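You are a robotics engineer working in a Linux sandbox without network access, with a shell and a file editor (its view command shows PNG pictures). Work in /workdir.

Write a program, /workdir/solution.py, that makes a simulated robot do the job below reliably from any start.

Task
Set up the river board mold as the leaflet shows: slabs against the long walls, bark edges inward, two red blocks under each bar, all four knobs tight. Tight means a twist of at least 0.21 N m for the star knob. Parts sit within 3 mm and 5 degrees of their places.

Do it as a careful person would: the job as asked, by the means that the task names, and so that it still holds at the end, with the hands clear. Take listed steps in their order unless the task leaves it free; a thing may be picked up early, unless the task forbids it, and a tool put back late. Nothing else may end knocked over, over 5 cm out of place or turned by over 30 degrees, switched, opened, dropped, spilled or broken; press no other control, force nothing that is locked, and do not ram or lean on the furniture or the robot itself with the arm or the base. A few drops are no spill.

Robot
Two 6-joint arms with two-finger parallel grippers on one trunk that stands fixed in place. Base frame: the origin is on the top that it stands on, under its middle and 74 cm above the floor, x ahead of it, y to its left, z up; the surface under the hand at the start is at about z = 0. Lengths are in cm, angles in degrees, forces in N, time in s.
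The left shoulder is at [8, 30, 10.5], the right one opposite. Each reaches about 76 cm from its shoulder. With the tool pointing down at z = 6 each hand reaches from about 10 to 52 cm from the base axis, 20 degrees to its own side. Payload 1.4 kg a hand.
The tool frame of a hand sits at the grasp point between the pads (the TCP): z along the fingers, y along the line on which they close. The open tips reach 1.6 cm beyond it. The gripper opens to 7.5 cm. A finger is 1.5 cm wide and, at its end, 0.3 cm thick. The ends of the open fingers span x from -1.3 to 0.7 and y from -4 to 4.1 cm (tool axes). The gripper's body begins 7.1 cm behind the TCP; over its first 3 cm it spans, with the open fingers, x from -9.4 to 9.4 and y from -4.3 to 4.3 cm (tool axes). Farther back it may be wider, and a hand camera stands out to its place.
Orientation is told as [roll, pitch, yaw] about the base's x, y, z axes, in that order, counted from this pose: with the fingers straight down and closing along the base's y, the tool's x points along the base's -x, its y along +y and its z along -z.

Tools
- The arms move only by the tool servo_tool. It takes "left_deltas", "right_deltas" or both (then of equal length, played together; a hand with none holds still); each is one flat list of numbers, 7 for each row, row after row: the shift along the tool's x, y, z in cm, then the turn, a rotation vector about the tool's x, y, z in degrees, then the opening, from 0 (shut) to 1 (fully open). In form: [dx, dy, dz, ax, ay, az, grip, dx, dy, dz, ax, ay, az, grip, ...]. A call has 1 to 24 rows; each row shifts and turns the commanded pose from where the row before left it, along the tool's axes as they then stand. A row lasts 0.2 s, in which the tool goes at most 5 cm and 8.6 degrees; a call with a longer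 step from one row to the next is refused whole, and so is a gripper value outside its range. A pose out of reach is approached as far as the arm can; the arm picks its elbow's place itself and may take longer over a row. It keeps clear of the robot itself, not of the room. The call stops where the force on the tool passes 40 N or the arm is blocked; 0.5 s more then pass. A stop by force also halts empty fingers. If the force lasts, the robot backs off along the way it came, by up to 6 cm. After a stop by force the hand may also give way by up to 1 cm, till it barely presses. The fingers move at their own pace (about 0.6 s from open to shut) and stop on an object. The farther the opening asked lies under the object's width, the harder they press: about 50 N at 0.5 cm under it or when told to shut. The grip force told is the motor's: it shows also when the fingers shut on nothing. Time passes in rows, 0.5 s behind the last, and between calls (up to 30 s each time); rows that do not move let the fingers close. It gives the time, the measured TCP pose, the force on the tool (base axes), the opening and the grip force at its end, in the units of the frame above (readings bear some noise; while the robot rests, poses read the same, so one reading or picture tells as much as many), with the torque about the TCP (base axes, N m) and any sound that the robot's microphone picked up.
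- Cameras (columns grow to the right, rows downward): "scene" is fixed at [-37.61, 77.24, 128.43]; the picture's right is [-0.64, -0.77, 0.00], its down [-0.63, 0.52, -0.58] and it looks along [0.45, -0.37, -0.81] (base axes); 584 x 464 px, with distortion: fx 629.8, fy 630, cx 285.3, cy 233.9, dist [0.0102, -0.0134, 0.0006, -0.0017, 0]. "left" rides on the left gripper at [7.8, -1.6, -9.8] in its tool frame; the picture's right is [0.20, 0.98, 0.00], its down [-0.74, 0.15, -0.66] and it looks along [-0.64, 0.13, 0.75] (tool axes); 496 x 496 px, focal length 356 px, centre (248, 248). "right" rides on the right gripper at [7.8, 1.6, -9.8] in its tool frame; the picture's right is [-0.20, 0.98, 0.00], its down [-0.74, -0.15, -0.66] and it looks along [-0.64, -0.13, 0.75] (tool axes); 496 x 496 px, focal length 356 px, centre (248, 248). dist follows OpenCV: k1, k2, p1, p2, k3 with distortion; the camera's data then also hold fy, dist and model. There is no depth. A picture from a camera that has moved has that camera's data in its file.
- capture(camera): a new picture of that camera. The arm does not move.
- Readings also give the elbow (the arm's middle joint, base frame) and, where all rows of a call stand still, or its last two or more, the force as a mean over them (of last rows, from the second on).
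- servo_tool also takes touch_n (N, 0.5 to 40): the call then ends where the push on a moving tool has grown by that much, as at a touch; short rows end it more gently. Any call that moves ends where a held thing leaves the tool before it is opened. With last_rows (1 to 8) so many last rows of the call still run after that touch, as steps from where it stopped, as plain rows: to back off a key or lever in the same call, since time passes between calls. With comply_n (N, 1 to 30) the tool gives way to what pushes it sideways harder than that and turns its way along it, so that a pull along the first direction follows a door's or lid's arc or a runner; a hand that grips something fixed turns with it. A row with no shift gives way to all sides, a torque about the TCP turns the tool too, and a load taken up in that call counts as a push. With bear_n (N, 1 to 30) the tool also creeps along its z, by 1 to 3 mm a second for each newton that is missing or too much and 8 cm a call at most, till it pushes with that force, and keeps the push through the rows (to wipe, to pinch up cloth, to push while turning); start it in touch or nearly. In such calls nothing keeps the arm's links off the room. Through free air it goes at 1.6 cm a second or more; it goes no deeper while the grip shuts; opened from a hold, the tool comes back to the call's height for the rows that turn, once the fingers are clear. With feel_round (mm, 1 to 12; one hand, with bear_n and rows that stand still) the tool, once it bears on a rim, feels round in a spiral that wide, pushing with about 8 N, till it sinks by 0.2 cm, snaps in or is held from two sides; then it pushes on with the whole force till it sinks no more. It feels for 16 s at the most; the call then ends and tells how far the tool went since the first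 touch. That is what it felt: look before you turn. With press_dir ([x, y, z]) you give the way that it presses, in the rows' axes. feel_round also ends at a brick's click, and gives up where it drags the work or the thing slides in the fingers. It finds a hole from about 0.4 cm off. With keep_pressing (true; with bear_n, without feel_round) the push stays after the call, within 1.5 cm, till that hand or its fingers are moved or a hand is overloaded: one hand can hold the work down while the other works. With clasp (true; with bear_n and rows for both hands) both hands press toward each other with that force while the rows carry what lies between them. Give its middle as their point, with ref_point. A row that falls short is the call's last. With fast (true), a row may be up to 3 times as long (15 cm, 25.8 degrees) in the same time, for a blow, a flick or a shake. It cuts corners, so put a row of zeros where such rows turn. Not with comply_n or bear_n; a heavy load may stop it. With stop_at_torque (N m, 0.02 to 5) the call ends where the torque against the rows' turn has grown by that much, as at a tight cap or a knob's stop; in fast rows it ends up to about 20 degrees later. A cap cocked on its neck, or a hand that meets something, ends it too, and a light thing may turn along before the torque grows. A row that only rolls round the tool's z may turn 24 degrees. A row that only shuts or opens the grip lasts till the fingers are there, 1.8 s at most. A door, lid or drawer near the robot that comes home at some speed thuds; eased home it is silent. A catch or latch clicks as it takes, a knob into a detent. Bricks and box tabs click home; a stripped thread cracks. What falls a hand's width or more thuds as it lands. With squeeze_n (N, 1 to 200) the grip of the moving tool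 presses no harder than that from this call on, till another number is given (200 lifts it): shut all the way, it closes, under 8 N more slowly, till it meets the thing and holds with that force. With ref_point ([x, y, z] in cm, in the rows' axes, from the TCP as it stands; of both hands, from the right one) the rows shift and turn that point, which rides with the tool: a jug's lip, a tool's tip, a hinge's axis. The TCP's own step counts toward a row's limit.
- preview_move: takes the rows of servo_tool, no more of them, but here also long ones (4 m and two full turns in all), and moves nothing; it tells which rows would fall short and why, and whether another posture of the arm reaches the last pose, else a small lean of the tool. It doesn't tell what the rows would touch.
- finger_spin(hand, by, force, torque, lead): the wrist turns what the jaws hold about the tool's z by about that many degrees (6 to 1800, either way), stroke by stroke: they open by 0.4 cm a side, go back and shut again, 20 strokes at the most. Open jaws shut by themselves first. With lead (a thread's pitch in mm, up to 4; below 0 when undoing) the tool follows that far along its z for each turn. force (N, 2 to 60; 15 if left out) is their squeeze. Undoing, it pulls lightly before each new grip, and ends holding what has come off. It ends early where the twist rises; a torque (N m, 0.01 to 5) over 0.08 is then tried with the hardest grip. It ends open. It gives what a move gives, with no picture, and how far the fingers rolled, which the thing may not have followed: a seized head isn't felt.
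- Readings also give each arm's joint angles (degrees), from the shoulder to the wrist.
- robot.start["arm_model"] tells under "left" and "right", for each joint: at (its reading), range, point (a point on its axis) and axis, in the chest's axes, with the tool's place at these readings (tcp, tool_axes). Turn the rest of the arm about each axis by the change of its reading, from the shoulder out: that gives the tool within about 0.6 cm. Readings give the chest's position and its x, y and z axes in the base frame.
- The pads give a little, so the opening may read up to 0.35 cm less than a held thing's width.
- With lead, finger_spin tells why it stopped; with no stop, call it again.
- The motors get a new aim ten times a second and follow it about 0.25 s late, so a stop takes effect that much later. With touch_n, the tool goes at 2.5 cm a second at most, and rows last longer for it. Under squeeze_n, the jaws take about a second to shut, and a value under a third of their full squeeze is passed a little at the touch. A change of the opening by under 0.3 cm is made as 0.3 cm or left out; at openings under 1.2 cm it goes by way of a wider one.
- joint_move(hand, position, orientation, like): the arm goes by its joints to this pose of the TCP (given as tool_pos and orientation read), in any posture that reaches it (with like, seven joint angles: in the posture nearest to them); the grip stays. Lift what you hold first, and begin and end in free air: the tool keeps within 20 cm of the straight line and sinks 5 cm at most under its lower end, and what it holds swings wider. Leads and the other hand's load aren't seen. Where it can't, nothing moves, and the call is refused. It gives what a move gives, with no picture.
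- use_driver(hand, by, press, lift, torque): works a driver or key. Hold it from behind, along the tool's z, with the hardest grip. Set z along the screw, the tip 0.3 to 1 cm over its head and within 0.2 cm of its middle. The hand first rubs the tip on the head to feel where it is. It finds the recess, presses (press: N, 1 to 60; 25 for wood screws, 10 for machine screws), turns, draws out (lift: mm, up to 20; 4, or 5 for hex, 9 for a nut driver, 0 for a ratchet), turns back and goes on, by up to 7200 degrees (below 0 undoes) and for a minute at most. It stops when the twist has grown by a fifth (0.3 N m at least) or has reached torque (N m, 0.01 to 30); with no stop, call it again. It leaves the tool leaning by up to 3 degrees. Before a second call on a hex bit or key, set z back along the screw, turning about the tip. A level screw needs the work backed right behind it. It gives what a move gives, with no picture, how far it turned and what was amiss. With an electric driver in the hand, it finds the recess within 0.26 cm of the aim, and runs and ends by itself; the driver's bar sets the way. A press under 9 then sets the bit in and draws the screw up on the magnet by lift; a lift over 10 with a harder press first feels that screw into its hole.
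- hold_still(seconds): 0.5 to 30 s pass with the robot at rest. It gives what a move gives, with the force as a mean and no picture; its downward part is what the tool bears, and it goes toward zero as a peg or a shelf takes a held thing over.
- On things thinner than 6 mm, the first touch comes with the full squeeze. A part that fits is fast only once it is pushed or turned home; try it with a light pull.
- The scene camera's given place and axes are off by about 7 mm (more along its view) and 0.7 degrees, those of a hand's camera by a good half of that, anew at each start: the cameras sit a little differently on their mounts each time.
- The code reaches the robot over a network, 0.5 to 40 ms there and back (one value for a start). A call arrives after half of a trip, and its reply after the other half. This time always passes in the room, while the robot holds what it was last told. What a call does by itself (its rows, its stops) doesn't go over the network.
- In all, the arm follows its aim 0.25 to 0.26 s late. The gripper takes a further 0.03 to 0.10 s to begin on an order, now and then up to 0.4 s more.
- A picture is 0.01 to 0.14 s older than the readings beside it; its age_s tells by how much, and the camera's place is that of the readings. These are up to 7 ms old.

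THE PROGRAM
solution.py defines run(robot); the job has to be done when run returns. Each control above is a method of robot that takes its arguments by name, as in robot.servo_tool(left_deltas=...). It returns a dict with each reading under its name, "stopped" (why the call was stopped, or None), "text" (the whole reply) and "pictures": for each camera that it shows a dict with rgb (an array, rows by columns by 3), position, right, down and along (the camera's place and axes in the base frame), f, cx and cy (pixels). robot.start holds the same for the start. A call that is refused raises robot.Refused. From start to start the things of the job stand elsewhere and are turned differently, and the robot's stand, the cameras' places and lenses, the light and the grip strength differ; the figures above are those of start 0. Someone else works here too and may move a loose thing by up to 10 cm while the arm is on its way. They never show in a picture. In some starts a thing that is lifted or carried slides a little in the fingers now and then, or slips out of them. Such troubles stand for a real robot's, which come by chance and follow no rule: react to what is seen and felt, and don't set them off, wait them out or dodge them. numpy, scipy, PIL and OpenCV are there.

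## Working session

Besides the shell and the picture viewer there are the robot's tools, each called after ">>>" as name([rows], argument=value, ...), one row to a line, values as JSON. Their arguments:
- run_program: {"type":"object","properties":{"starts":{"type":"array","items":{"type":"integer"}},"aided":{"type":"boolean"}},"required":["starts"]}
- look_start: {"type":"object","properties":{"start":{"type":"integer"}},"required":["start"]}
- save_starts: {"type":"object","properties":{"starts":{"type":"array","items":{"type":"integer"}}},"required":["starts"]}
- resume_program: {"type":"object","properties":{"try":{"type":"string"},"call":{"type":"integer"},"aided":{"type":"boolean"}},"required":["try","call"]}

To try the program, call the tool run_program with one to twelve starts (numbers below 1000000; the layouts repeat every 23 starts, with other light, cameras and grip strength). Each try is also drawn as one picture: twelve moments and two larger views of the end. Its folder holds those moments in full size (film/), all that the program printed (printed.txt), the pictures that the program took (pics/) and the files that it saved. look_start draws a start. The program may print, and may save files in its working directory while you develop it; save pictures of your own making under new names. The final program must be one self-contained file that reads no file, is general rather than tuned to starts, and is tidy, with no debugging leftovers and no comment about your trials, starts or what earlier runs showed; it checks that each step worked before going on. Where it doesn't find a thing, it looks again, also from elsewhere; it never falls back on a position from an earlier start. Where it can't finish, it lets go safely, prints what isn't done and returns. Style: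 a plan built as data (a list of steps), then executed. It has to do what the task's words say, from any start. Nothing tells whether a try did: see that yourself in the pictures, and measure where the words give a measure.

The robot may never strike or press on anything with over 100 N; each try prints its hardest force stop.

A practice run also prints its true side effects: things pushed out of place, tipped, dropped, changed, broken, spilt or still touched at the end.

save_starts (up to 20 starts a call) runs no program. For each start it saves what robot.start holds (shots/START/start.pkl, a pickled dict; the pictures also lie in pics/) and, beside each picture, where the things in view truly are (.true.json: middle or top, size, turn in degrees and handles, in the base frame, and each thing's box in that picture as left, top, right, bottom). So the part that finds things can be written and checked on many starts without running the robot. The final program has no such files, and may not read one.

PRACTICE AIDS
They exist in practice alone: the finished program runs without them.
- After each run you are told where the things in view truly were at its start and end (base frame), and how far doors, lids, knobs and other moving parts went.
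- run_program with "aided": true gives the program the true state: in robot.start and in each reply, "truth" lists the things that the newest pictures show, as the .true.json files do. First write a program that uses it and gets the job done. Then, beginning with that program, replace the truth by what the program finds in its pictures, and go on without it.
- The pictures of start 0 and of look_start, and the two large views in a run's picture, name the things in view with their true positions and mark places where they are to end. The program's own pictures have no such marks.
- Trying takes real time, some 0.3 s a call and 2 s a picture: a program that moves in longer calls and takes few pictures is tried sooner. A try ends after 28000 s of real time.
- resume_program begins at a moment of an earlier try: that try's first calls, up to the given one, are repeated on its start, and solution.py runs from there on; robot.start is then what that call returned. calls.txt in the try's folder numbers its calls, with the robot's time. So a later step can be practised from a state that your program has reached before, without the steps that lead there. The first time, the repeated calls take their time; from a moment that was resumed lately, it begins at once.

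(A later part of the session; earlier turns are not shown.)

View /workdir/view/a.png

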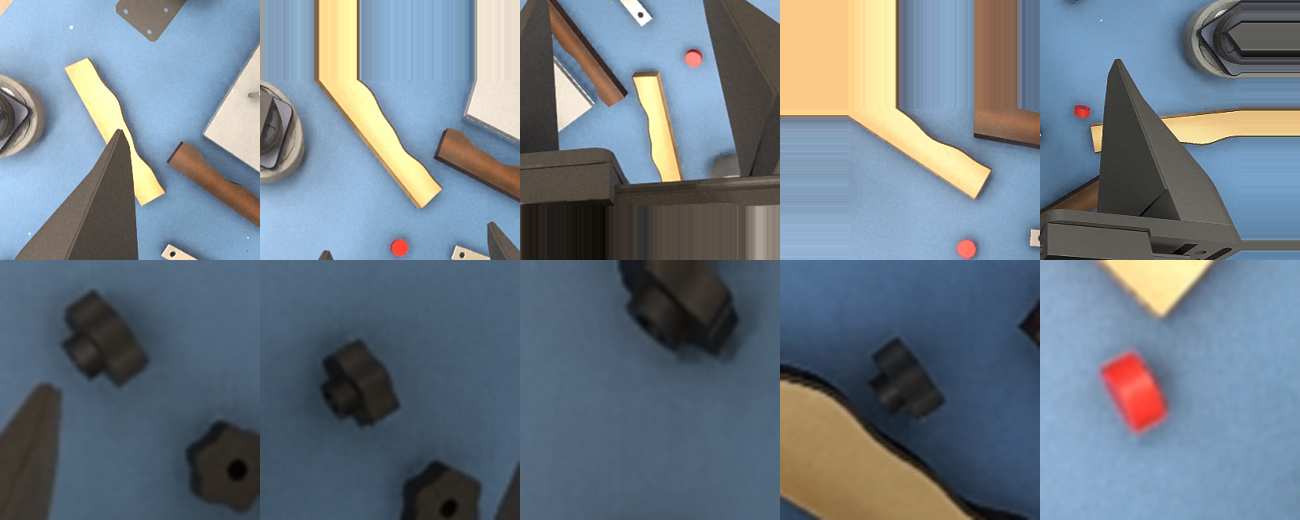

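```bash
cd /workdir && wc -l src/*.py && cat src/p1*.py src/p2*.py src/p3*.py
```

```text
  136 src/p1_geometry.py
  174 src/p2_shapes.py
  349 src/p3_world.py
  129 src/p4_find.py
  153 src/p5_arm.py
  232 src/p6_plan.py
  548 src/p7_work.py
   67 src/p8_run.py
 1788 total
"""Sets up the river board mold: long walls, end walls, slabs, blocks, bars and knobs.

Lengths are in cm, angles in radians unless a name says otherwise, poses are 4 x 4 matrices.
"""
import functools
import itertools
from collections import namedtuple

import cv2
import numpy as np
from scipy.spatial.transform import Rotation

rad = np.radians


# ---------------------------------------------------------------- poses

def turn(vector):
    """The rotation matrix of a rotation vector."""
    return cv2.Rodrigues(np.asarray(vector, float))[0]


def turn_vector(matrix):
    return Rotation.from_matrix(matrix).as_rotvec()


def pose(x=0.0, y=0.0, z=0.0, roll=0.0, pitch=0.0, yaw=0.0):
    cr, sr, cp, sp, cy, sy = np.cos(roll), np.sin(roll), np.cos(pitch), np.sin(pitch), np.cos(yaw), np.sin(yaw)
    return np.array([[cy * cp, cy * sp * sr - sy * cr, cy * sp * cr + sy * sr, x],
                     [sy * cp, sy * sp * sr + cy * cr, sy * sp * cr - cy * sr, y],
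                     [-sp, cp * sr, cp * cr, z],
                     [0, 0, 0, 1.0]])


def numbers(T):
    """The arguments of pose() that give T."""
    return np.array([*T[:3, 3], np.arctan2(T[2, 1], T[2, 2]), -np.arcsin(np.clip(T[2, 0], -1, 1)), heading(T)])


def heading(T):
    return np.arctan2(T[1, 0], T[0, 0])


def frame(matrix, origin):
    T = np.eye(4)
    T[:3, :3], T[:3, 3] = matrix, origin
    return T


def inverse(T):
    return frame(T[:3, :3].T, -T[:3, :3].T @ T[:3, 3])


def carry(T, points):
    return np.asarray(points) @ T[:3, :3].T + T[:3, 3]


def raised(T, height):
    return pose(z=height) @ T


def hinge(point, axis, angle):
    matrix = turn(axis * angle)
    return frame(matrix, point - matrix @ point)


def blend(A, B, share):
    matrix = A[:3, :3] @ turn(share * turn_vector(A[:3, :3].T @ B[:3, :3]))
    return frame(matrix, A[:3, 3] + share * (B[:3, 3] - A[:3, 3]))


def apart(A, B):
    """The distance and the angle between two poses."""
    return np.linalg.norm(A[:3, 3] - B[:3, 3]), np.linalg.norm(turn_vector(A[:3, :3].T @ B[:3, :3]))


def wrap(angle, period=2 * np.pi):
    return (angle + period / 2) % period - period / 2


def cross(a, b):
    return a[..., [1, 2, 0]] * b[..., [2, 0, 1]] - a[..., [2, 0, 1]] * b[..., [1, 2, 0]]


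def from_segment(points, start, end):
    """The distances of points from a stretch of a line."""
    rays, line = points - start, end - start
    return np.linalg.norm(rays - np.clip(rays @ line / (line @ line), 0, 1)[:, None] * line, axis=1)


DOWN = np.diag([-1.0, 1.0, -1.0, 1.0])


class Chain:
    """The kinematics of one arm, from the robot's own model."""

    JOINTS = [0, 1, 3, 4, 5, 6]

    def __init__(self, start, hand):
        model, chest = start["arm_model"][hand], np.array(start["chest position"])
        self.home = rad(np.array(model["at"])[self.JOINTS])
        self.limits = rad(np.array(model["range"])[self.JOINTS])
        self.points = np.array(model["point"])[self.JOINTS] + chest
        axes = np.array(model["axis"])[self.JOINTS]
        self.axes = axes / np.linalg.norm(axes, axis=1, keepdims=True)
        self.tool = frame(Rotation.from_matrix(np.array(model["tool_axes"]).T).as_matrix(), model["tcp"] + chest)
        self.foot = self.points[0, :2]

    def forward(self, q):
        """The tool's pose, and a point and the axis of each joint."""
        T, points, axes = np.eye(4), np.empty((6, 3)), np.empty((6, 3))
        for i in range(6):
            points[i], axes[i] = carry(T, self.points[i]), T[:3, :3] @ self.axes[i]
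            T = T @ hinge(self.points[i], self.axes[i], q[i] - self.home[i])
        return T @ self.tool, points, axes

    def bearing(self, point):
        return np.arctan2(point[1] - self.foot[1], point[0] - self.foot[0])

    def solve(self, T, near=None):
        """The joint angles for a tool pose, and the room that they leave (below 0: out of reach)."""
        bearing = self.bearing(T[:2, 3])
        spin = wrap(heading(T @ DOWN) - bearing)
        q = np.r_[bearing * self.axes[0, 2], self.home[1:5], spin * self.axes[5, 2]] if near is None else near.copy()
        for _ in range(25):
            now, points, axes = self.forward(q)
            miss = np.r_[T[:3, 3] - now[:3, 3], 20 * cv2.Rodrigues(T[:3, :3] @ now[:3, :3].T)[0].ravel()]
            if np.linalg.norm(miss) < 0.005:
                q[5] = wrap(q[5])
                return q, np.minimum(q - self.limits[:, 0], self.limits[:, 1] - q).min()
            J = np.hstack([cross(axes, now[:3, 3] - points), 20 * axes]).T
            step = np.linalg.solve(J.T @ J + 0.3 * np.eye(6), J.T @ miss)
            q += step * min(1, 0.5 / np.abs(step).max())
        return q, -1.0


# ---------------------------------------------------------------- the kit

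PLATE_TOP, SLAB_TOP, WALL_TOP, SHOULDER, BAR_TOP, STUD_TOP = 2.2, 4.0, 5.2, 5.75, 6.2, 7.6
STUD_X, STUD_Y = 6.0, 7.0
WALL_FACE = 5.7
SLOT_X = 11.5
SLAB_BACK = 2.1
BLOCK_Y = 3.9

Prism = namedtuple("Prism", "outline bottom top")


def shares(count):
    """The middles of about that many equal pieces of the unit interval."""
    count = max(1, round(count))
    return (np.arange(count) + 0.5) / count


def box(length, width):
    return np.array([[-1, -1], [1, -1], [1, 1], [-1, 1]]) * [length / 2, width / 2]


def ring(radius, x=0.0, y=0.0, count=20):
    angles = np.arange(count) * 2 * np.pi / count
    return np.c_[x + radius * np.cos(angles), y + radius * np.sin(angles)]


class Shape:
    """Upright prisms with holes in the first one's top, and points along their edges."""

    def __init__(self, prisms, holes=(), period=np.pi):
        self.prisms, self.period = prisms, period
        self.outline, self.height = prisms[0].outline, prisms[0].top
        self.low, self.high = self.outline.min(axis=0), self.outline.max(axis=0)
        self.round = period < np.pi
        self.blocks = np.array([[[*p.outline.min(axis=0), p.bottom], [*p.outline.max(axis=0), p.top]] for p in prisms])
        rows = []
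        for index, prism in enumerate(prisms):
            rows += self._rim(prism.outline, prism.top, index, False)
            rows += self._rim(prism.outline, prism.bottom, index, True)
            rows += self._corners(prism, index)
        for hole in holes:
            rows += self._rim(hole[::-1], self.height, 0, False)
        self.points, self.tangents, self.fronts, self.backs, self.owner = map(np.array, zip(*rows))

    @staticmethod
    def _sides(outline):
        sides = np.roll(outline, -1, axis=0) - outline
        lengths = np.linalg.norm(sides, axis=1)
        along = np.c_[sides / lengths[:, None], np.zeros(len(sides))]
        return sides, lengths, along, np.c_[along[:, 1], -along[:, 0], along[:, 2]]

    def _rim(self, outline, z, index, lower):
        """An edge point shows when its front normal faces the camera and its back normal does not."""
        rows = []
        for start, side, length, along, normal in zip(outline, *self._sides(outline)):
            for share in shares(length / 0.45):
                rows.append(([*(start + share * side), z], along, normal if lower else [0, 0, 1], [0, 0, -1], index))
        return rows

    def _corners(self, prism, index):
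        _, _, along, normals = self._sides(prism.outline)
        heights = prism.bottom + shares((prism.top - prism.bottom) / 0.4) * (prism.top - prism.bottom)
        return [([*corner, z], [0, 0, 1], normals[a], normals[b], index)
                for i, corner in enumerate(prism.outline) if cross(along[i - 1], along[i])[2] > 0
                for a, b in ((i - 1, i), (i, i - 1)) for z in heights]


def wall_outline():
    notch = [(-12.17, -1.3), (-12.17, -0.6), (-10.83, -0.6), (-10.83, -1.3)]
    return np.array([(-13.5, -1.3), *notch, *[(-x, y) for x, y in notch[::-1]], (13.5, -1.3), (13.5, 1.3), (-13.5, 1.3)])


def slab_outline(*waves):
    """The sawn edge lies on y = SLAB_BACK, the bark edge on the side of -y."""
    xs = np.linspace(-10.7, 10.7, 45)
    widths = 3.72 + sum(size * np.sin(rate * xs + phase) for size, rate, phase in waves)
    return np.r_[np.c_[xs, SLAB_BACK - widths], [[10.7, SLAB_BACK], [-10.7, SLAB_BACK]]]


def star_outline():
    angles = np.arange(36) * np.pi / 18
    radii = 1.525 + 0.14 * np.cos(6 * angles) + 0.025 * np.cos(12 * angles)
    return np.c_[radii * np.cos(angles), radii * np.sin(angles)]


# Rounded edges make the small parts look a little smaller than they are.
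SHAPES = {
    "base": Shape([Prism(box(30, 20), 0, PLATE_TOP)]
                  + [Prism(ring(0.4, x, y, 12), PLATE_TOP, STUD_TOP - 0.08)
                     for x in (-STUD_X, STUD_X) for y in (-STUD_Y, STUD_Y)]),
    "long wall": Shape([Prism(wall_outline(), 0, 3.0)], [ring(0.48, x, 0, 14) for x in (-STUD_X, STUD_X)], 2 * np.pi),
    "end wall": Shape([Prism(box(12.54, 1.145), 0.03, 2.97)]),
    "walnut slab": Shape([Prism(slab_outline((0.38, 0.48, -2.78), (0.15, 1.17, -2.38)), 0, 1.8)], period=2 * np.pi),
    "maple slab": Shape([Prism(slab_outline((0.41, 0.45, -0.27), (0.15, 1.17, 2.66)), 0, 1.8)], period=2 * np.pi),
    "block": Shape([Prism(ring(1.16, count=48), 0.04, 1.16)], period=0),
    "bar": Shape([Prism(box(16.97, 2.17), 0.015, 0.985)], [ring(0.48, x, 0, 14) for x in (-STUD_Y, STUD_Y)]),
    "knob": Shape([Prism(star_outline(), 0.65, 1.9)], [ring(0.41, count=12)], np.pi / 3),
    "fallen long wall": Shape([Prism(box(27, 3.0), 0, 2.6)]),
    "fallen end wall": Shape([Prism(box(12.54, 2.94), 0.03, 1.17)]),
}

# How a part is held: its width there, the fingertips' height over its bottom, the middle of the grasp, and how far
# the hand is shifted from there towards its camera, so that the part's end shows in the picture.
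# Its ledges are the heights over its seat at which it may catch: on a stud's tip or shoulder, or on the walls.
Handling = namedtuple("Handling", "width tip middle shift ledges")
HANDLING = {
    "long wall": Handling(2.6, 0.8, (0, 0), 0, (STUD_TOP - PLATE_TOP, SHOULDER - PLATE_TOP)),
    "end wall": Handling(1.2, 0.8, (0, 0), 1.0, (WALL_TOP - PLATE_TOP,)),
    "walnut slab": Handling(3.33, 0.4, (1.3, 0.43), 0, (WALL_TOP - PLATE_TOP,)),
    "maple slab": Handling(3.67, 0.4, (0.35, 0.27), 0, (WALL_TOP - PLATE_TOP,)),
    "block": Handling(2.4, 0.42, (0, 0), 0, (0.0,)),
    "bar": Handling(2.2, 0.27, (0, 0), 1.2, (STUD_TOP - WALL_TOP, SHOULDER - WALL_TOP)),
    "knob": Handling(3.0, 0.5, (0, 0), 0, (STUD_TOP - BAR_TOP,)),
    "fallen long wall": Handling(3.0, 1.5, (0, 0), 0, ()),
    "fallen end wall": Handling(3.0, 0.8, (0, 0), 0, ()),
}

# How far a part that lies on its side has to be tipped to fall upright.
TIPPING = {"fallen long wall": rad(62)}

# Cross sections of a finger in the tool frame: z, back x, front x, and inner and outer y beyond the opening.
FINGER = np.array([[1.55, -0.6, 0.6, 0.0, 0.25], [-1.3, -2.9, 0.8, 0.0, 0.65],
                   [-4.3, -6.2, 1.1, 0.1, 1.7], [-6.5, -9.4, 1.2, 0.2, 2.3]])
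FINGER_TIP = FINGER[0, 0]
FULLY_OPEN = 7.5

# The outlines that the open left fingers show to their camera, in the tool frame. The right hand mirrors them.
FINGER_OUTLINES = ([(0.95, -5.49, -4.43), (0.5, -4.56, -1.28), (0.5, -4.45, -0.93), (0.55, -4.02, 1.38),
                    (0.55, -3.95, 1.56), (0.55, -3.72, 1.48), (-0.44, -3.72, 1.55), (-0.82, -3.71, 1.25),
                    (-4.05, -3.90, -2.0)],
                   [(1.18, 5.36, -5.27), (1.1, 5.07, -4.2), (0.98, 4.2, -1.75), (0.95, 4.11, -1.33),
                    (0.66, 3.98, 1.27), (0.66, 3.86, 1.44), (0.6, 3.67, 1.4), (-0.64, 3.8, 1.6),
                    (-2.09, 3.82, 0.02), (-5.24, 4.1, -3.26)])


class FingerShape:
    """The points of the finger outlines, in the form that a Shape gives them."""

    def __init__(self, hand):
        lines = [carry(DOWN, line) * [1, 1 if hand == "left" else -1, 1] for line in FINGER_OUTLINES]
        rows = [(a + share * (b - a), (b - a) / np.linalg.norm(b - a)) for line in lines
                for a, b in zip(line, line[1:]) for share in shares(np.linalg.norm(b - a) / 0.25)]
        self.points, self.tangents = map(np.array, zip(*rows))
        self.fronts, self.backs = np.tile([[0, 0, 1.0]], (len(rows), 1)), np.tile([[0, 0, -1.0]], (len(rows), 1))
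        self.owner = np.zeros(len(rows))


SHAPES.update({hand + " fingers": FingerShape(hand) for hand in ("left", "right")})


def gripper_hulls(opening):
    """The corners of the convex pieces of the fingers and of their rail, in the tool frame."""
    hulls = [np.array(list(itertools.product((-9.4, 1.2), (-5.0, 5.0), (-9.0, -6.9))))]
    for side in (-1, 1):
        rings = [[(x, side * (opening / 2 + y), z) for x in (back, front) for y in (inner, outer)]
                 for z, back, front, inner, outer in FINGER]
        hulls += [np.array(a + b) for a, b in zip(rings, rings[1:])]
    return hulls


@functools.lru_cache(maxsize=64)
def gripper_balls(hand, opening):
    """Balls that cover the fingers, their rail, the camera and the wrist: middles in the tool frame, and radii."""
    balls = [(x, y, -7.6, 0.9) for x in np.linspace(-8.8, 0.6, 8) for y in np.linspace(-4.5, 4.5, 7)]
    balls += [(-4.4, 0, z, 3.6) for z in (-11, -14, -17, -20, -23)]
    balls += [(x, -1.6 if hand == "left" else 1.6, z, radius) for x, z, radius in ((8.3, -10.3, 2.3), (4.5, -11.5, 1.6))]
    for z in np.linspace(FINGER_TIP, FINGER[-1, 0], 12):
        back, front, inner, outer = (np.interp(-z, -FINGER[:, 0], column) for column in FINGER.T[1:])
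        balls += [(x, side * (opening / 2 + y), z, 0) for x in np.linspace(back, front, int((front - back) / 0.8) + 2)
                  for y in (inner, outer) for side in (-1, 1)]
    return np.array(balls)[:, :3], np.array(balls)[:, 3]


# ---------------------------------------------------------------- pictures and the estimate of the world

class Reading:
    """What the motors of one arm tell."""

    def __init__(self, reply, hand, chain):
        self.hand = hand
        self.tool = pose(*reply[hand + "_tool_pos"], *rad(reply[hand + "_orientation"])) @ DOWN
        self.q = rad(np.array(reply[hand + "_joint angles"])[Chain.JOINTS])
        self.opening = reply[hand + "_grip_width"]
        self.squeeze = reply[hand + "_grasp_force"]
        self.force = np.array(reply[hand + "_ft_force"])
        _, self.points, self.axes = chain.forward(self.q)


def colour_masks(rgb):
    """Where a picture has the colour of the table and of each kind of part. The fingers serve as a grey card."""
    logs = np.log(cv2.GaussianBlur(rgb.astype(np.float32), (0, 0), 0.9) + 4)
    tints = logs - logs[..., 1:2]
    red, _, blue = np.moveaxis(tints - np.median(tints[400:460, 20:-20], axis=(0, 1)), 2, 0)
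    table = (blue - red > 0.25) & (blue - red < 1.0) & (blue > 0.1) & (blue < 0.5)
    light = np.exp(logs[..., 1] - np.median(logs[table, 1] if table.sum() > 3000 else logs[..., 1]))
< truncated lines 343-378 >
...h and the exact offset of the picture's edges, pixel by pixel."""
        offsets = np.arange(-reach - 2, reach + 3)
        line = sight.pixels[:, None] + sight.normals[:, None] * offsets[None, :, None]
        beside = sight.normals[:, None, ::-1] * [-1, 1]
        tone = sum(self.sample(self.tone, line + k * beside) for k in (-1.2, 0, 1.2)) / 3
        slope = np.linalg.norm(tone[:, 2:] - tone[:, :-2], axis=2)
        before, here, after = slope[:, :-2], slope[:, 1:-1], slope[:, 2:]
        peak = (here >= before) & (here > after) & (self.sample(self.clear, line[:, 2:-2]) > 0)
        hollow = sight.outer[:, None] * self.sample(self.colours["table"], line[:, 2:-2] + 3 * sight.normals[:, None])
        shift = 0.5 * (before - after) / np.minimum(before - 2 * here + after, -1e-6)
        return peak * (1 - 0.8 * hollow) * here ** 2 / (here ** 2 + 0.55 ** 2), offsets[2:-2] + np.clip(shift, -0.5, 0.5)


class Part:
    """A thing of the kit. Its pose counts from its parent: None (the table), the base, or a hand's name.

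    Its form is its kind while it stands upright.
    """

    def __init__(self, kind, slot, parent=None):
        self.kind, self.form, self.slot, self.parent = kind, kind, slot, parent
        self.forms = [form for form in (kind, "fallen " + kind) if form in SHAPES]
        self.known, self.seat, self.turned, self.reseated = False, None, 0.0, 0

    @property
    def shape(self):
        return SHAPES[self.form]

    @property
    def handling(self):
        return HANDLING[self.form]


# Edge points in a picture. The normals of outer ones point into a loose part, where the table cannot show.
Sight = namedtuple("Sight", "pixels normals outer jacobian")

# Spreads of an arm's errors: joint offsets, give under gravity, the foot's mount and the camera's mount.
ARM_SPREAD = np.r_[rad([0.7, 1.0, 1.2, 2.0, 2.0, 5.0]), rad([1.0, 1.0, 1.5]),
                   [0.5, 0.5, 0.3], rad([1.0, 1.0]), [0.3] * 3, rad([0.35] * 3)]
GLANCE_SPREAD = np.r_[[0.13] * 3, rad([0.35] * 3)]


class World:
    """A Kalman filter over the errors of the arms and cameras and the poses of all parts."""

    def __init__(self, kinds):
        spreads = []

        def slot(spread):
            spreads.extend(spread)
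            return np.arange(len(spreads) - len(spread), len(spreads))

        self.slots = {"left": slot(ARM_SPREAD), "right": slot(ARM_SPREAD)}
        self.glance = slot(GLANCE_SPREAD)
        self.parts = [Part(kind, slot(np.zeros(6))) for kind in kinds]
        self.base = self.parts[0]
        self.x, self.P = np.zeros(len(spreads)), np.diag(np.square(spreads))
        self.random = np.random.default_rng(1)

    def reset(self, slot, values, spread):
        self.x[slot] = values
        self.P[slot, :] = self.P[:, slot] = 0
        self.loosen(slot, spread)

    def loosen(self, slot, spread):
        self.P[slot, slot] += np.square(spread)

    def put(self, part, parent, T, spread):
        part.parent, part.known = parent, True
        self.reset(part.slot, numbers(T), spread)

    def arm_error(self, hand, points, axes, x):
        """The motion that takes the tool from where it is read to where it is."""
        values = x[self.slots[hand]]
        angles = values[:6].copy()
        angles[1:4] += values[6:9] * cross(axes[1:4], points[5] - points[1:4])[:, 2] / 30
        T = pose(*(points[0] + values[9:12]), *values[12:14]) @ pose(*-points[0])
        for point, axis, angle in zip(points, axes, angles):
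            T = T @ hinge(point, axis, angle)
        return T

    def tool(self, reading, x=None):
        x = self.x if x is None else x
        return self.arm_error(reading.hand, reading.points, reading.axes, x) @ reading.tool @ pose(*x[self.glance])

    def camera(self, view, x=None):
        x = self.x if x is None else x
        mount = inverse(view.reading.tool) @ view.told @ pose(*x[self.slots[view.reading.hand][-6:]])
        return self.tool(view.reading, x) @ mount

    def place(self, part, reading=None, x=None):
        """The pose of a part in the base frame; a held part needs the reading of its arm."""
        x = self.x if x is None else x
        T = pose(*x[part.slot])
        if isinstance(part.parent, str):
            return self.tool(reading, x) @ DOWN @ T
        return T if part.parent is None else self.place(part.parent, None, x) @ T

    def in_view(self, view):
        owners = (None, view.reading.hand, self.base if self.base.known else None)
        return [part for part in self.parts if part.known and part.parent in owners]

    def open(self, view):
        """Begins the work on a picture: each has a small error of its own, and the gripper hides some of it."""
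        self.reset(self.glance, 0, GLANCE_SPREAD)
        view.clear[:] = 1
        camera = inverse(self.tool(view.reading)) @ self.camera(view)
        for hull in gripper_hulls(view.reading.opening):
            view.paint(view.clear, camera, hull, 0)
        view.clear = cv2.erode(view.clear, np.ones((9, 9), np.uint8), borderValue=0)

    def blot(self, view, image, part):
        """Sets a mask to zero where the picture shows a part."""
        camera, T = self.camera(view), self.place(part, view.reading)
        for prism in part.shape.prisms:
            view.paint(image, camera, carry(T, [(*xy, z) for xy in prism.outline for z in (prism.bottom, prism.top)]), 0)

    def twists(self, function, slot):
        """How a pose moves with each number of the state: velocity of the origin, then of the turn."""
        back, G = inverse(function(self.x)), np.zeros((6, len(self.x)))
        for i in slot:
            x = self.x.copy()
            x[i] += 1e-5
            D = (function(x) @ back - np.eye(4)) * 1e5
            G[:, i] = *D[:3, 3], D[2, 1], D[0, 2], D[1, 0]
        return G

    def constrain(self, function, slot, spread):
        """Takes in that a function of these numbers of the state is zero."""
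        value, H = function(self.x), np.zeros(len(self.x))
        for i in slot:
            H[i] = (function(self.x + 1e-5 * (np.arange(len(H)) == i)) - value) * 1e5
        gain = self.P @ H / (H @ self.P @ H + spread ** 2)
        self.x, self.P = self.x - gain * value, self.P - np.outer(gain, H @ self.P)

    def hidden(self, view, eye, points, part, owner):
        """Which of a part's points lie behind another prism."""
        hidden = np.zeros(len(points), bool)
        for other in self.in_view(view):
            T = inverse(self.place(other, view.reading))
            start = carry(T, points)
            ray = carry(T, eye) - start + 1e-9
            for index, (low, high) in enumerate(other.shape.blocks):
                a, b = (low + 0.04 - start) / ray, (high - 0.04 - start) / ray
                enter, leave = np.minimum(a, b).max(axis=1), np.maximum(a, b).min(axis=1)
                hidden |= (enter < leave) & (leave > 0.01) & (enter < 1) & ((other is not part) | (owner != index))
        return hidden

    def sight(self, view, parts):
        """The edge points that should show, and how each moves along its normal with the state."""
        camera = self.camera(view)
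        eye = camera[:3, 3]
        own = np.r_[self.slots[view.reading.hand], self.glance]
        camera_twists = self.twists(lambda x: self.camera(view, x), own)
        found = []
        for part in parts:
            shape, T = part.shape, self.place(part, view.reading)
            rays = carry(inverse(T), eye) - shape.points
            rays /= np.linalg.norm(rays, axis=1, keepdims=True)
            margin = np.where(shape.backs[:, 2] < 0, 0.06, 0)
            show = (np.sum(rays * shape.fronts, axis=1) > margin) & (np.sum(rays * shape.backs, axis=1) < 0)
            points = carry(T, shape.points)
            show &= carry(inverse(camera), points)[:, 2] > 3
            show &= view.sample(view.clear, view.project(camera, points)[None])[0] > 0
            show[show] = ~self.hidden(view, eye, points[show], part, shape.owner[show])
            points = points[show]
            local, pixels = carry(inverse(camera), points), view.project(camera, points)
            along = view.project(camera, points + 0.01 * shape.tangents[show] @ T[:3, :3].T) - pixels
            normals = along[:, ::-1] * [1, -1] / (np.linalg.norm(along, axis=1, keepdims=True) + 1e-12)
            slope = np.c_[normals, -np.sum(normals * local[:, :2], axis=1) / local[:, 2]] * view.f / local[:, 2:]
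            slope = slope @ camera[:3, :3].T
            moved = np.r_[part.slot, own if isinstance(part.parent, str) else self.base.slot]
            twists = self.twists(lambda x: self.place(part, view.reading, x), moved) - camera_twists
            outer = (part.parent is None) & (shape.tangents[show, 2] == 0) & (shape.owner[show] == 0)
            found.append((pixels, normals, outer, np.c_[slope, cross(points, slope)] @ twists))
        return Sight(*map(np.concatenate, zip(*found)))

    def search(self, view, sight, root):
        """The change of the state, in units of its spread, that lays most edge points on edges of the picture."""
        J = sight.jacobian @ root
        values, modes = np.linalg.eigh(J.T @ J / len(J))
        keep = max(1, np.sum(values > 0.1))
        modes, typical = modes[:, ::-1][:, :keep], np.sqrt(values[::-1][:keep])
        moves = J @ modes
        reach = int(np.clip(3 * np.linalg.norm(moves, axis=1).max(), 6, 70))
        strength, _ = view.edges(sight, reach)
        leverage = np.linalg.norm(moves / typical, axis=1) ** 1.5
        some = np.searchsorted(np.cumsum(leverage), (np.arange(200) + 0.5) / 200 * leverage.sum())
        moves, strength, rows = moves[some], strength[some].astype(np.float32), np.arange(len(some))
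        guesses, scale = np.zeros((1, keep)), 1.1
        for blur in [b for b in (14, 10, 7, 5, 3.5, 2.5, 1.8, 1.3, 1.0) if b < max(0.6 * typical[0], 1.9)]:
            span = np.arange(-int(3 * blur), int(3 * blur) + 1)
            padded = np.pad(strength, ((0, 0), (span[-1], span[-1])))
            score = np.max([np.exp(-0.5 * (s / blur) ** 2) * padded[:, i:i + strength.shape[1]]
                            for i, s in enumerate(span)], axis=0)
            score[:, [0, -1]] = 0
            for _ in range(2):
                children = np.repeat(guesses, 1800 // len(guesses), axis=0)
                guesses = np.r_[guesses, children + scale * self.random.standard_normal(children.shape)]
                columns = np.clip(np.rint(guesses @ moves.T).astype(int) + reach, 0, 2 * reach)
                merit = score[rows, columns].mean(axis=1) - 0.004 * np.sum(guesses ** 2, axis=1)
                guesses = guesses[np.argsort(-merit)[:60]]
                scale = np.minimum(0.5, 0.5 * blur / typical)
        return modes @ guesses[0]

    def match(self, view, parts, least=0.45, few=14):
        """Fits the parts' edges to the picture and returns the share that agrees (None if too few should show).

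        The state takes the result over only when that share is at least the one asked for.
        """
        before = self.x.copy()
        sight = self.sight(view, parts)
        if len(sight.pixels) < few:
            return None
        values, vectors = np.linalg.eigh(self.P)
        root = vectors[:, values > 1e-11] * np.sqrt(values[values > 1e-11])
        change = self.search(view, sight, root)
        for widths in ((3.0, 2.0, 1.5), (1.5, 1.0, 0.8, 0.8)):
            self.x = before + root @ change
            sight = self.sight(view, parts)
            if len(sight.pixels) < few:
                self.x = before
                return None
            J, start = sight.jacobian @ root, change
            strength, offsets = view.edges(sight, 9)
            rows = np.arange(len(J))
            for width in widths:
                misses = offsets - (J @ (change - start))[:, None]
                weights = strength * np.exp(-0.5 * (misses / width) ** 2)
                best = weights.argmax(axis=1)
                weight = weights[rows, best] / (1.0 + len(J) / 60)
                information = np.eye(len(change)) + J.T @ (J * weight[:, None])
                change = np.linalg.solve(information, J.T @ (weight * (offsets[rows, best] + J @ start)))
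        leverage = np.sum(J @ np.linalg.inv(np.eye(len(change)) + J.T @ J / 60) * J, axis=1) ** 0.75 + 1e-9
        share = np.average(np.max((strength > 0.25) * (np.abs(misses) < 1.3), axis=1), weights=leverage)
        if share < least:
            self.x = before
        else:
            self.x, self.P = before + root @ change, root @ np.linalg.solve(information, root.T)
        return share

    def follow(self, view, parts, spreads, least):
        """Matches parts of which the first may have moved, by the least of these spreads that explains the picture.

        Tells whether they show (None if too little of them should).
        """
        x, P = self.x.copy(), self.P.copy()
        best, shown = (least, x, P), None
        for spread in spreads:
            self.x, self.P = x.copy(), P.copy()
            self.loosen(parts[0].slot, spread)
            share = self.match(view, parts, least)
            print('   follow',parts[0].kind,share and round(share,2),spread[0])  #DEV
            if share is not None:
                if share >= best[0] + 0.12 * bool(shown):
                    best = (share, self.x, self.P)
                shown = best[1] is not x
                if share > 0.88:
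                    break
        _, self.x, self.P = best
        return shown

    def match_fingers(self, view):
        """Finds how the camera sits on its mount from the open fingers in its picture."""
        hand = view.reading.hand
        self.open(view)
        view.clear[:] = 1
        return self.match(view, [Part(hand + " fingers", np.arange(0), hand)], least=0.55)

    def propose(self, view, part, T, spread):
        """Puts a part where this picture seems to show it: that place shares the camera's error."""
        G = self.twists(lambda x: self.camera(view, x), np.r_[self.slots[view.reading.hand], self.glance])
        ray, shifts = T[:3, 3] - self.camera(view)[:3, 3], G[:3].T + cross(G[3:].T, T[:3, 3])
        J = np.vstack([(shifts - shifts[:, 2:] * ray / ray[2]).T, 0 * G[3:5], G[5]])
        self.put(part, None, T, spread)
        A = np.eye(len(self.x))
        A[part.slot] += J
        self.P = A @ self.P @ A.T

    def choose(self, view, part, poses, spread, least):
        """Tries a part at each of these poses, and keeps the one that fits the picture best, if any fits."""
        best = before = (least, self.x.copy(), self.P.copy(), part.parent, part.known)
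        for T in poses:
            self.x, self.P = before[1].copy(), before[2].copy()
            self.propose(view, part, T, spread)
            share = self.match(view, [part]) or 0
            if share > best[0]:
                best = (share, self.x, self.P, None, True)
        _, self.x, self.P, part.parent, part.known = best
        return best is not before
```

```bash
cd /workdir && cat src/p4*.py src/p5*.py
```

```text
# ---------------------------------------------------------------- finding the parts and what else stands about

CELL = 0.35
FLAT = np.r_[0, 0, 0.03, rad(0.1), rad(0.1), 0]


def lying(shift, angle):
    """The spread of the pose of a part that lies flat."""
    return FLAT + [shift, shift, 0, 0, 0, angle]


def stencils(shape, yaw):
    """Weights for the inside of a part's footprint and for a rim round it, in which its ends count more."""
    half = (shape.high - shape.low) / 2
    steps = CELL * np.arange(-int((np.linalg.norm(half) + 2) / CELL), int((np.linalg.norm(half) + 2) / CELL) + 1)
    local = np.abs(np.dstack(np.meshgrid(steps, steps)) @ pose(yaw=yaw)[:2, :2])
    beyond = np.linalg.norm(local, axis=2) - half[1] if shape.round else np.max(local - half, axis=2)
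    margin = min(0.6, 0.1 + 0.2 * half[1])
    core = beyond < -margin
    rim = (beyond > margin) * (beyond < margin + 0.8) * (1 + 3 * (local[..., 0] > half[0]) * (not shape.round))
    return core / core.sum(), rim / rim.sum()


def unexplained(world, view, skip=None):
    """The part of a picture that neither the gripper nor a known part takes up."""
    free = view.clear.copy()
    for part in world.in_view(view):
        if part is not skip:
            world.blot(view, free, part)
    return free


def vacant(world, view, part):
    """Whether a picture shows bare table where a part is taken to lie."""
    shape = part.shape
    core = shape.points[(shape.points[:, 2] == shape.height) & (shape.owner == 0)] * [0.7, 0.5, 1]
    pixels = view.project(world.camera(view), carry(world.place(part), core))[None]
    seen = view.sample(view.clear, pixels) > 0
    return seen.mean() > 0.5 and view.sample(view.colours["table"], pixels)[seen].mean() > 0.6


def candidates(world, view, part, centre, radius, least):
    """Poses on the table near a point at which a part's colour fills its outline and the table shows round it."""
    shape, camera = part.shape, world.camera(view)
    steps = np.arange(-radius - shape.high[0] - 2, radius + shape.high[0] + 2, CELL)
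    xs, ys = np.meshgrid(centre[0] + steps, centre[1] + steps)
    top, foot = (view.project(camera, np.dstack([xs, ys, 0 * xs + z])) for z in (shape.height, 0.1))
    seen = view.sample(unexplained(world, view, part), top).astype(np.float32)
    table = np.maximum(*(view.sample(view.colours["table"], pixels) for pixels in (top, foot))).astype(np.float32)
    filled = view.sample(view.colours[part.kind], top) * (1 - table)
    if np.sum(filled * seen) * CELL ** 2 < 0.4 * np.prod(shape.high - shape.low):
        return []
    evidence = seen * (filled - 0.5), seen * (table - 0.5)
    yaws = [0.0] if shape.round else np.linspace(0, np.pi, 45, endpoint=False)
    scores = [sum(cv2.filter2D(image, -1, kernel, borderType=cv2.BORDER_CONSTANT)
                  for image, kernel in zip(evidence, stencils(shape, yaw))) for yaw in yaws]
    best, turned = np.max(scores, axis=0), np.argmax(scores, axis=0)
    best[np.hypot(xs - centre[0], ys - centre[1]) > radius] = 0
    best = cv2.GaussianBlur(best, (3, 3), 0.5)
    found = []
    while len(found) < 4 and best.max() > least:
        at = np.unravel_index(best.argmax(), best.shape)
        found.append(pose(xs[at], ys[at], yaw=yaws[turned[at]]))
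        local = carry(inverse(found[-1]), np.dstack([xs, ys, 0 * xs]))
        best[np.all(np.abs(local[..., :2]) < 2 * shape.high, axis=2)] = 0
    return found


def discover(world, view, part, least, centre=None, radius=38.0):
    """Looks for a part all over a picture, or near a point. Tells whether it was found."""
    centre = world.camera(view)[:2, 3] if centre is None else centre
    turns = {2 * np.pi: (0, np.pi), np.pi / 3: (0, np.pi / 6)}.get(part.shape.period, (0,))
    spread = lying(0.6, rad(10 if part.kind == "knob" else 2.5))
    return any(world.choose(view, part, [T @ pose(yaw=yaw) for yaw in turns], spread, least=0.7)
               for T in candidates(world, view, part, centre, radius, least - 0.25 * (part is world.base)))


def rediscover(world, view, part, centre=None, radius=38.0):
    """Like discover, for a part that may have fallen over."""
    before = part.form
    for part.form in part.forms:
        if discover(world, view, part, 0.62, centre, radius):
            return True
    part.form = before
    return False


class Room:
    """A map of the table: where it is bare, and where things stand that are not of the kit."""

    ORIGIN, SIZE, STEP = np.array([-20.0, -65.0]), (360, 220), 0.5
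    LOW, TALL = 2.5, 10.6

    def __init__(self):
        rows, columns = np.indices(self.SIZE)
        self.grid = self.ORIGIN + self.STEP * np.dstack([columns, rows])
        self.bare, self.covered, self.white, self.seen = np.zeros((4, *self.SIZE))
        self.gaps = {}

    def add(self, world, view):
        camera, free = world.camera(view), unexplained(world, view)
        low, high = (view.project(camera, np.dstack([self.grid, np.full(self.SIZE, z)])) for z in (0.0, self.TALL - 0.4))
        near = np.linalg.norm(self.grid - camera[:2, 3], axis=2) < 1.3 * camera[2, 3]
        table, shown = view.sample(view.colours["table"], low), view.sample(cv2.erode(free, None, iterations=3), low)
        self.bare += near * shown * table
        self.covered += near * shown * (1 - table)
        self.seen += near * view.sample(free, high)
        self.white += near * view.sample(free * view.colours["white"], high)

    def finish(self, world):
        """Flat things only hide the table. Tall ones, the paint jars and the leaflet, are white at a jar's height."""
        def tidy(mask, width):
            disc = cv2.getStructuringElement(cv2.MORPH_ELLIPSE, (width, width))
            return cv2.morphologyEx(mask.astype(np.uint8), cv2.MORPH_OPEN, disc)

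        for part in world.parts:
            if part.known and part.parent is None:
                local = carry(inverse(world.place(part)), np.dstack([self.grid, np.zeros(self.SIZE)]))[..., :2]
                self.bare += 100 * np.all((local > part.shape.low - 0.8) & (local < part.shape.high + 0.8), axis=2)
        low = tidy((self.covered > 0) & (self.bare == 0), 5)
        tall = tidy((self.white > 0.7 * self.seen) & (self.covered >= 0.15 * self.bare), 7)
        self.gaps = {height: self.STEP * (cv2.distanceTransform(1 - mask, cv2.DIST_L2, 5) - 1)
                     for height, mask in ((self.LOW, low), (self.TALL, tall))}

    def cells(self, points):
        columns, rows = np.rint((points[:, :2] - self.ORIGIN) / self.STEP).astype(int).T
        return np.clip(rows, 0, self.SIZE[0] - 1), np.clip(columns, 0, self.SIZE[1] - 1)


# ---------------------------------------------------------------- moving an arm

ROW_SHIFT, ROW_TURN, ROWS_A_CALL = 3.5, rad(8), 24
DITHER = rad([1.0, 1.5, -1.5, 1.9, 1.9, 2.4])
DEAD_BAND, MOST_SAG = rad(0.4), rad(1.2)
# An elbow that is straighter than this leads the hand less exactly.
BENT = rad(28)
FULL_SQUEEZE, LIGHT_SQUEEZE = 200, 4


class Trouble(Exception):
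    """A step did not go as planned."""


class Arm:
    """One arm. Its aim is the commanded pose, in the terms of the readings; all other poses are true ones."""

    def __init__(self, robot, hand, world):
        self.robot, self.hand, self.world = robot, hand, world
        self.chain = Chain(robot.start, hand)
        self.reading = Reading(robot.start, hand, self.chain)
        self.aim, self.opening, self.held, self.grasp = self.reading.tool, FULLY_OPEN, None, None

    def tool(self):
        return self.world.tool(self.reading)

    def truly(self, q):
        T, points, axes = self.chain.forward(q)
        return self.world.arm_error(self.hand, points, axes, self.world.x) @ T

    def reckon(self, T):
        """What is read when the tool is at T: the pose, the joint angles and the room that they leave."""
        read, (q, room) = T, self.chain.solve(T)
        for _ in range(2 if room > -0.3 else 0):
            error = self.world.arm_error(self.hand, *self.chain.forward(q)[1:], self.world.x)
            read = inverse(error) @ T @ inverse(pose(*self.world.x[self.world.glance]))
            q, room = self.chain.solve(read, q)
        return read, q, room

    def narrow_limits(self):
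        """A joint whose reading is off meets one end of its range early."""
        offsets = 1.4 * self.world.x[self.world.slots[self.hand][:6]]
        self.chain.limits -= np.c_[np.minimum(offsets, 0), np.maximum(offsets, 0)]

    def lifted(self, q, height):
        """A posture with the hand higher: straight up as far as it reaches, then by tipping the whole arm back."""
        T = self.chain.forward(q)[0]
        for share in (1, 0.66, 0.33):
            higher, room = self.chain.solve(raised(T, share * height), q)
            if room > rad(2) and higher[2] > min(BENT, q[2] - rad(3)):
                break
        else:
            higher, share = q, 0
        return higher - [0, min(0.5, (1 - share) * height / np.linalg.norm(T[:2, 3] - self.chain.foot)), 0, 0, 0, 0]

    def note(self, reply):
        self.reading = Reading(reply, self.hand, self.chain)
        if reply["stopped"]:
            self.aim = self.reading.tool
        return reply["stopped"]

    def play(self, aims, pace=ROW_SHIFT, **options):
        """Leads the aim through these poses, and returns why it was stopped, if it was."""
        poses = [self.aim]
        for aim in aims:
            last = poses[-1]
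            distance, angle = apart(last, aim)
            count = int(max(distance / pace, angle / ROW_TURN)) + 1
            poses += [blend(last, aim, (i + 1) / count) for i in range(count)]
        for first in range(0, len(poses) - 1, ROWS_A_CALL):
            chunk, rows = poses[first:first + ROWS_A_CALL + 1], []
            for before, after in zip(chunk, chunk[1:]):
                step = inverse(before) @ after
                rows += [*step[:3, 3], *np.degrees(turn_vector(step[:3, :3])), self.opening / FULLY_OPEN]
            self.aim = chunk[-1]
            stop = self.note(self.robot.servo_tool(**{self.hand + "_deltas": [float(v) for v in rows]}, **options))
            if stop:
                return stop
        return None

    def joint_path(self, postures):
        """Postures in short steps, from that of the aim through the given ones."""
        path = [self.chain.solve(self.aim, self.reading.q)[0]]
        for q in postures:
            last = path[-1]
            count = int(np.max(np.abs(q - last) / rad([4, 3.5, 4, 6, 6, 6.5]))) + 1
            path += [last + (q - last) * (i + 1) / count for i in range(count)]
        return path

    def go(self, aims, pace=ROW_SHIFT, **options):
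        stop = self.play(aims, pace, **options)
        if stop:
            raise Trouble(f"the {self.hand} arm was stopped: {stop}")

    def swing(self, postures):
        """Goes through free air. What the joints then miss beyond their friction is taken out of later aims."""
        self.go([self.chain.forward(q)[0] for q in self.joint_path(postures)[1:]])
        miss = np.abs(postures[-1] - self.chain.solve(self.reading.tool, self.reading.q)[0]).max()
        print('   excess %.1f'%np.degrees(miss)) if miss>MOST_SAG else 0  #DEV
        self.aim = blend(self.reading.tool, self.aim, MOST_SAG / max(miss, MOST_SAG))
        if miss > rad(15):
            raise Trouble(f"the {self.hand} arm fell short")

    def lift(self, height):
        self.swing([self.lifted(self.joint_path([])[0], height)])

    def glide(self, T, pace=1.5):
        """Takes the tool to a pose along a straight line."""
        self.go([self.reckon(T)[0]], pace)

    def shaken(self, aims, sizes):
        """The aims with a to and fro of all joints laid over them, which frees the joints from their friction."""
        q = self.chain.solve(aims[0], self.reading.q)[0]
        back = inverse(self.chain.forward(q)[0])
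        return [aim @ back @ self.chain.forward(q + size * DITHER)[0] for aim, size in zip(aims, sizes)]

    def settle(self, T, within=0.1, touching=False):
        """Brings the tool to rest at a pose, till the readings agree with it. Returns the distance that is left.

        Each joint's aim leads by what its friction holds back. A miss that lasts is put down to sag, which later
        aims allow for as well, unless the tool may be touching something.
        """
        wanted, goal, _ = self.reckon(T)
        sag = np.zeros(6)
        for again in range(9):
            q = self.chain.solve(self.reading.tool, self.reading.q)[0]
            lead = DEAD_BAND * np.clip((goal - q) / rad(0.2), -1, 1)
            if again:
                sag = np.clip(sag + np.clip(0.5 * (goal - q), -DEAD_BAND, DEAD_BAND), -MOST_SAG, MOST_SAG)
            stations = [q, goal] if apart(wanted, self.reading.tool)[0] > 0.7 else [goal]
            self.go([self.chain.forward(station + lead + sag)[0] for station in stations], 0.8)
            distance, angle = apart(wanted, self.reading.tool)
            print('   settle %s %s' % (10*(self.reading.tool-wanted)[:3,3], np.degrees(turn_vector(self.reading.tool[:3,:3]@wanted[:3,:3].T))))  #DEV
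            blocked = again > 0 and self.reading.tool[2, 3] > wanted[2, 3] + 0.8 or again > 2 and distance > 0.6
            if blocked or distance + 6 * angle < within * (1 + 0.05 * again ** 2):
                break
        if distance < 0.25 and not touching:
            self.aim = self.chain.forward(goal + lead)[0]
        return distance

    def grip(self, opening, squeeze=FULL_SQUEEZE):
        self.opening = opening
        self.go([self.aim], squeeze_n=squeeze)

    def holds(self, part):
        return abs(self.reading.opening - part.handling.width) < 0.36

    def picture(self):
        view = View(self.robot.capture(camera=self.hand)["pictures"][self.hand], self.reading)
        self.world.open(view)
        return view
```

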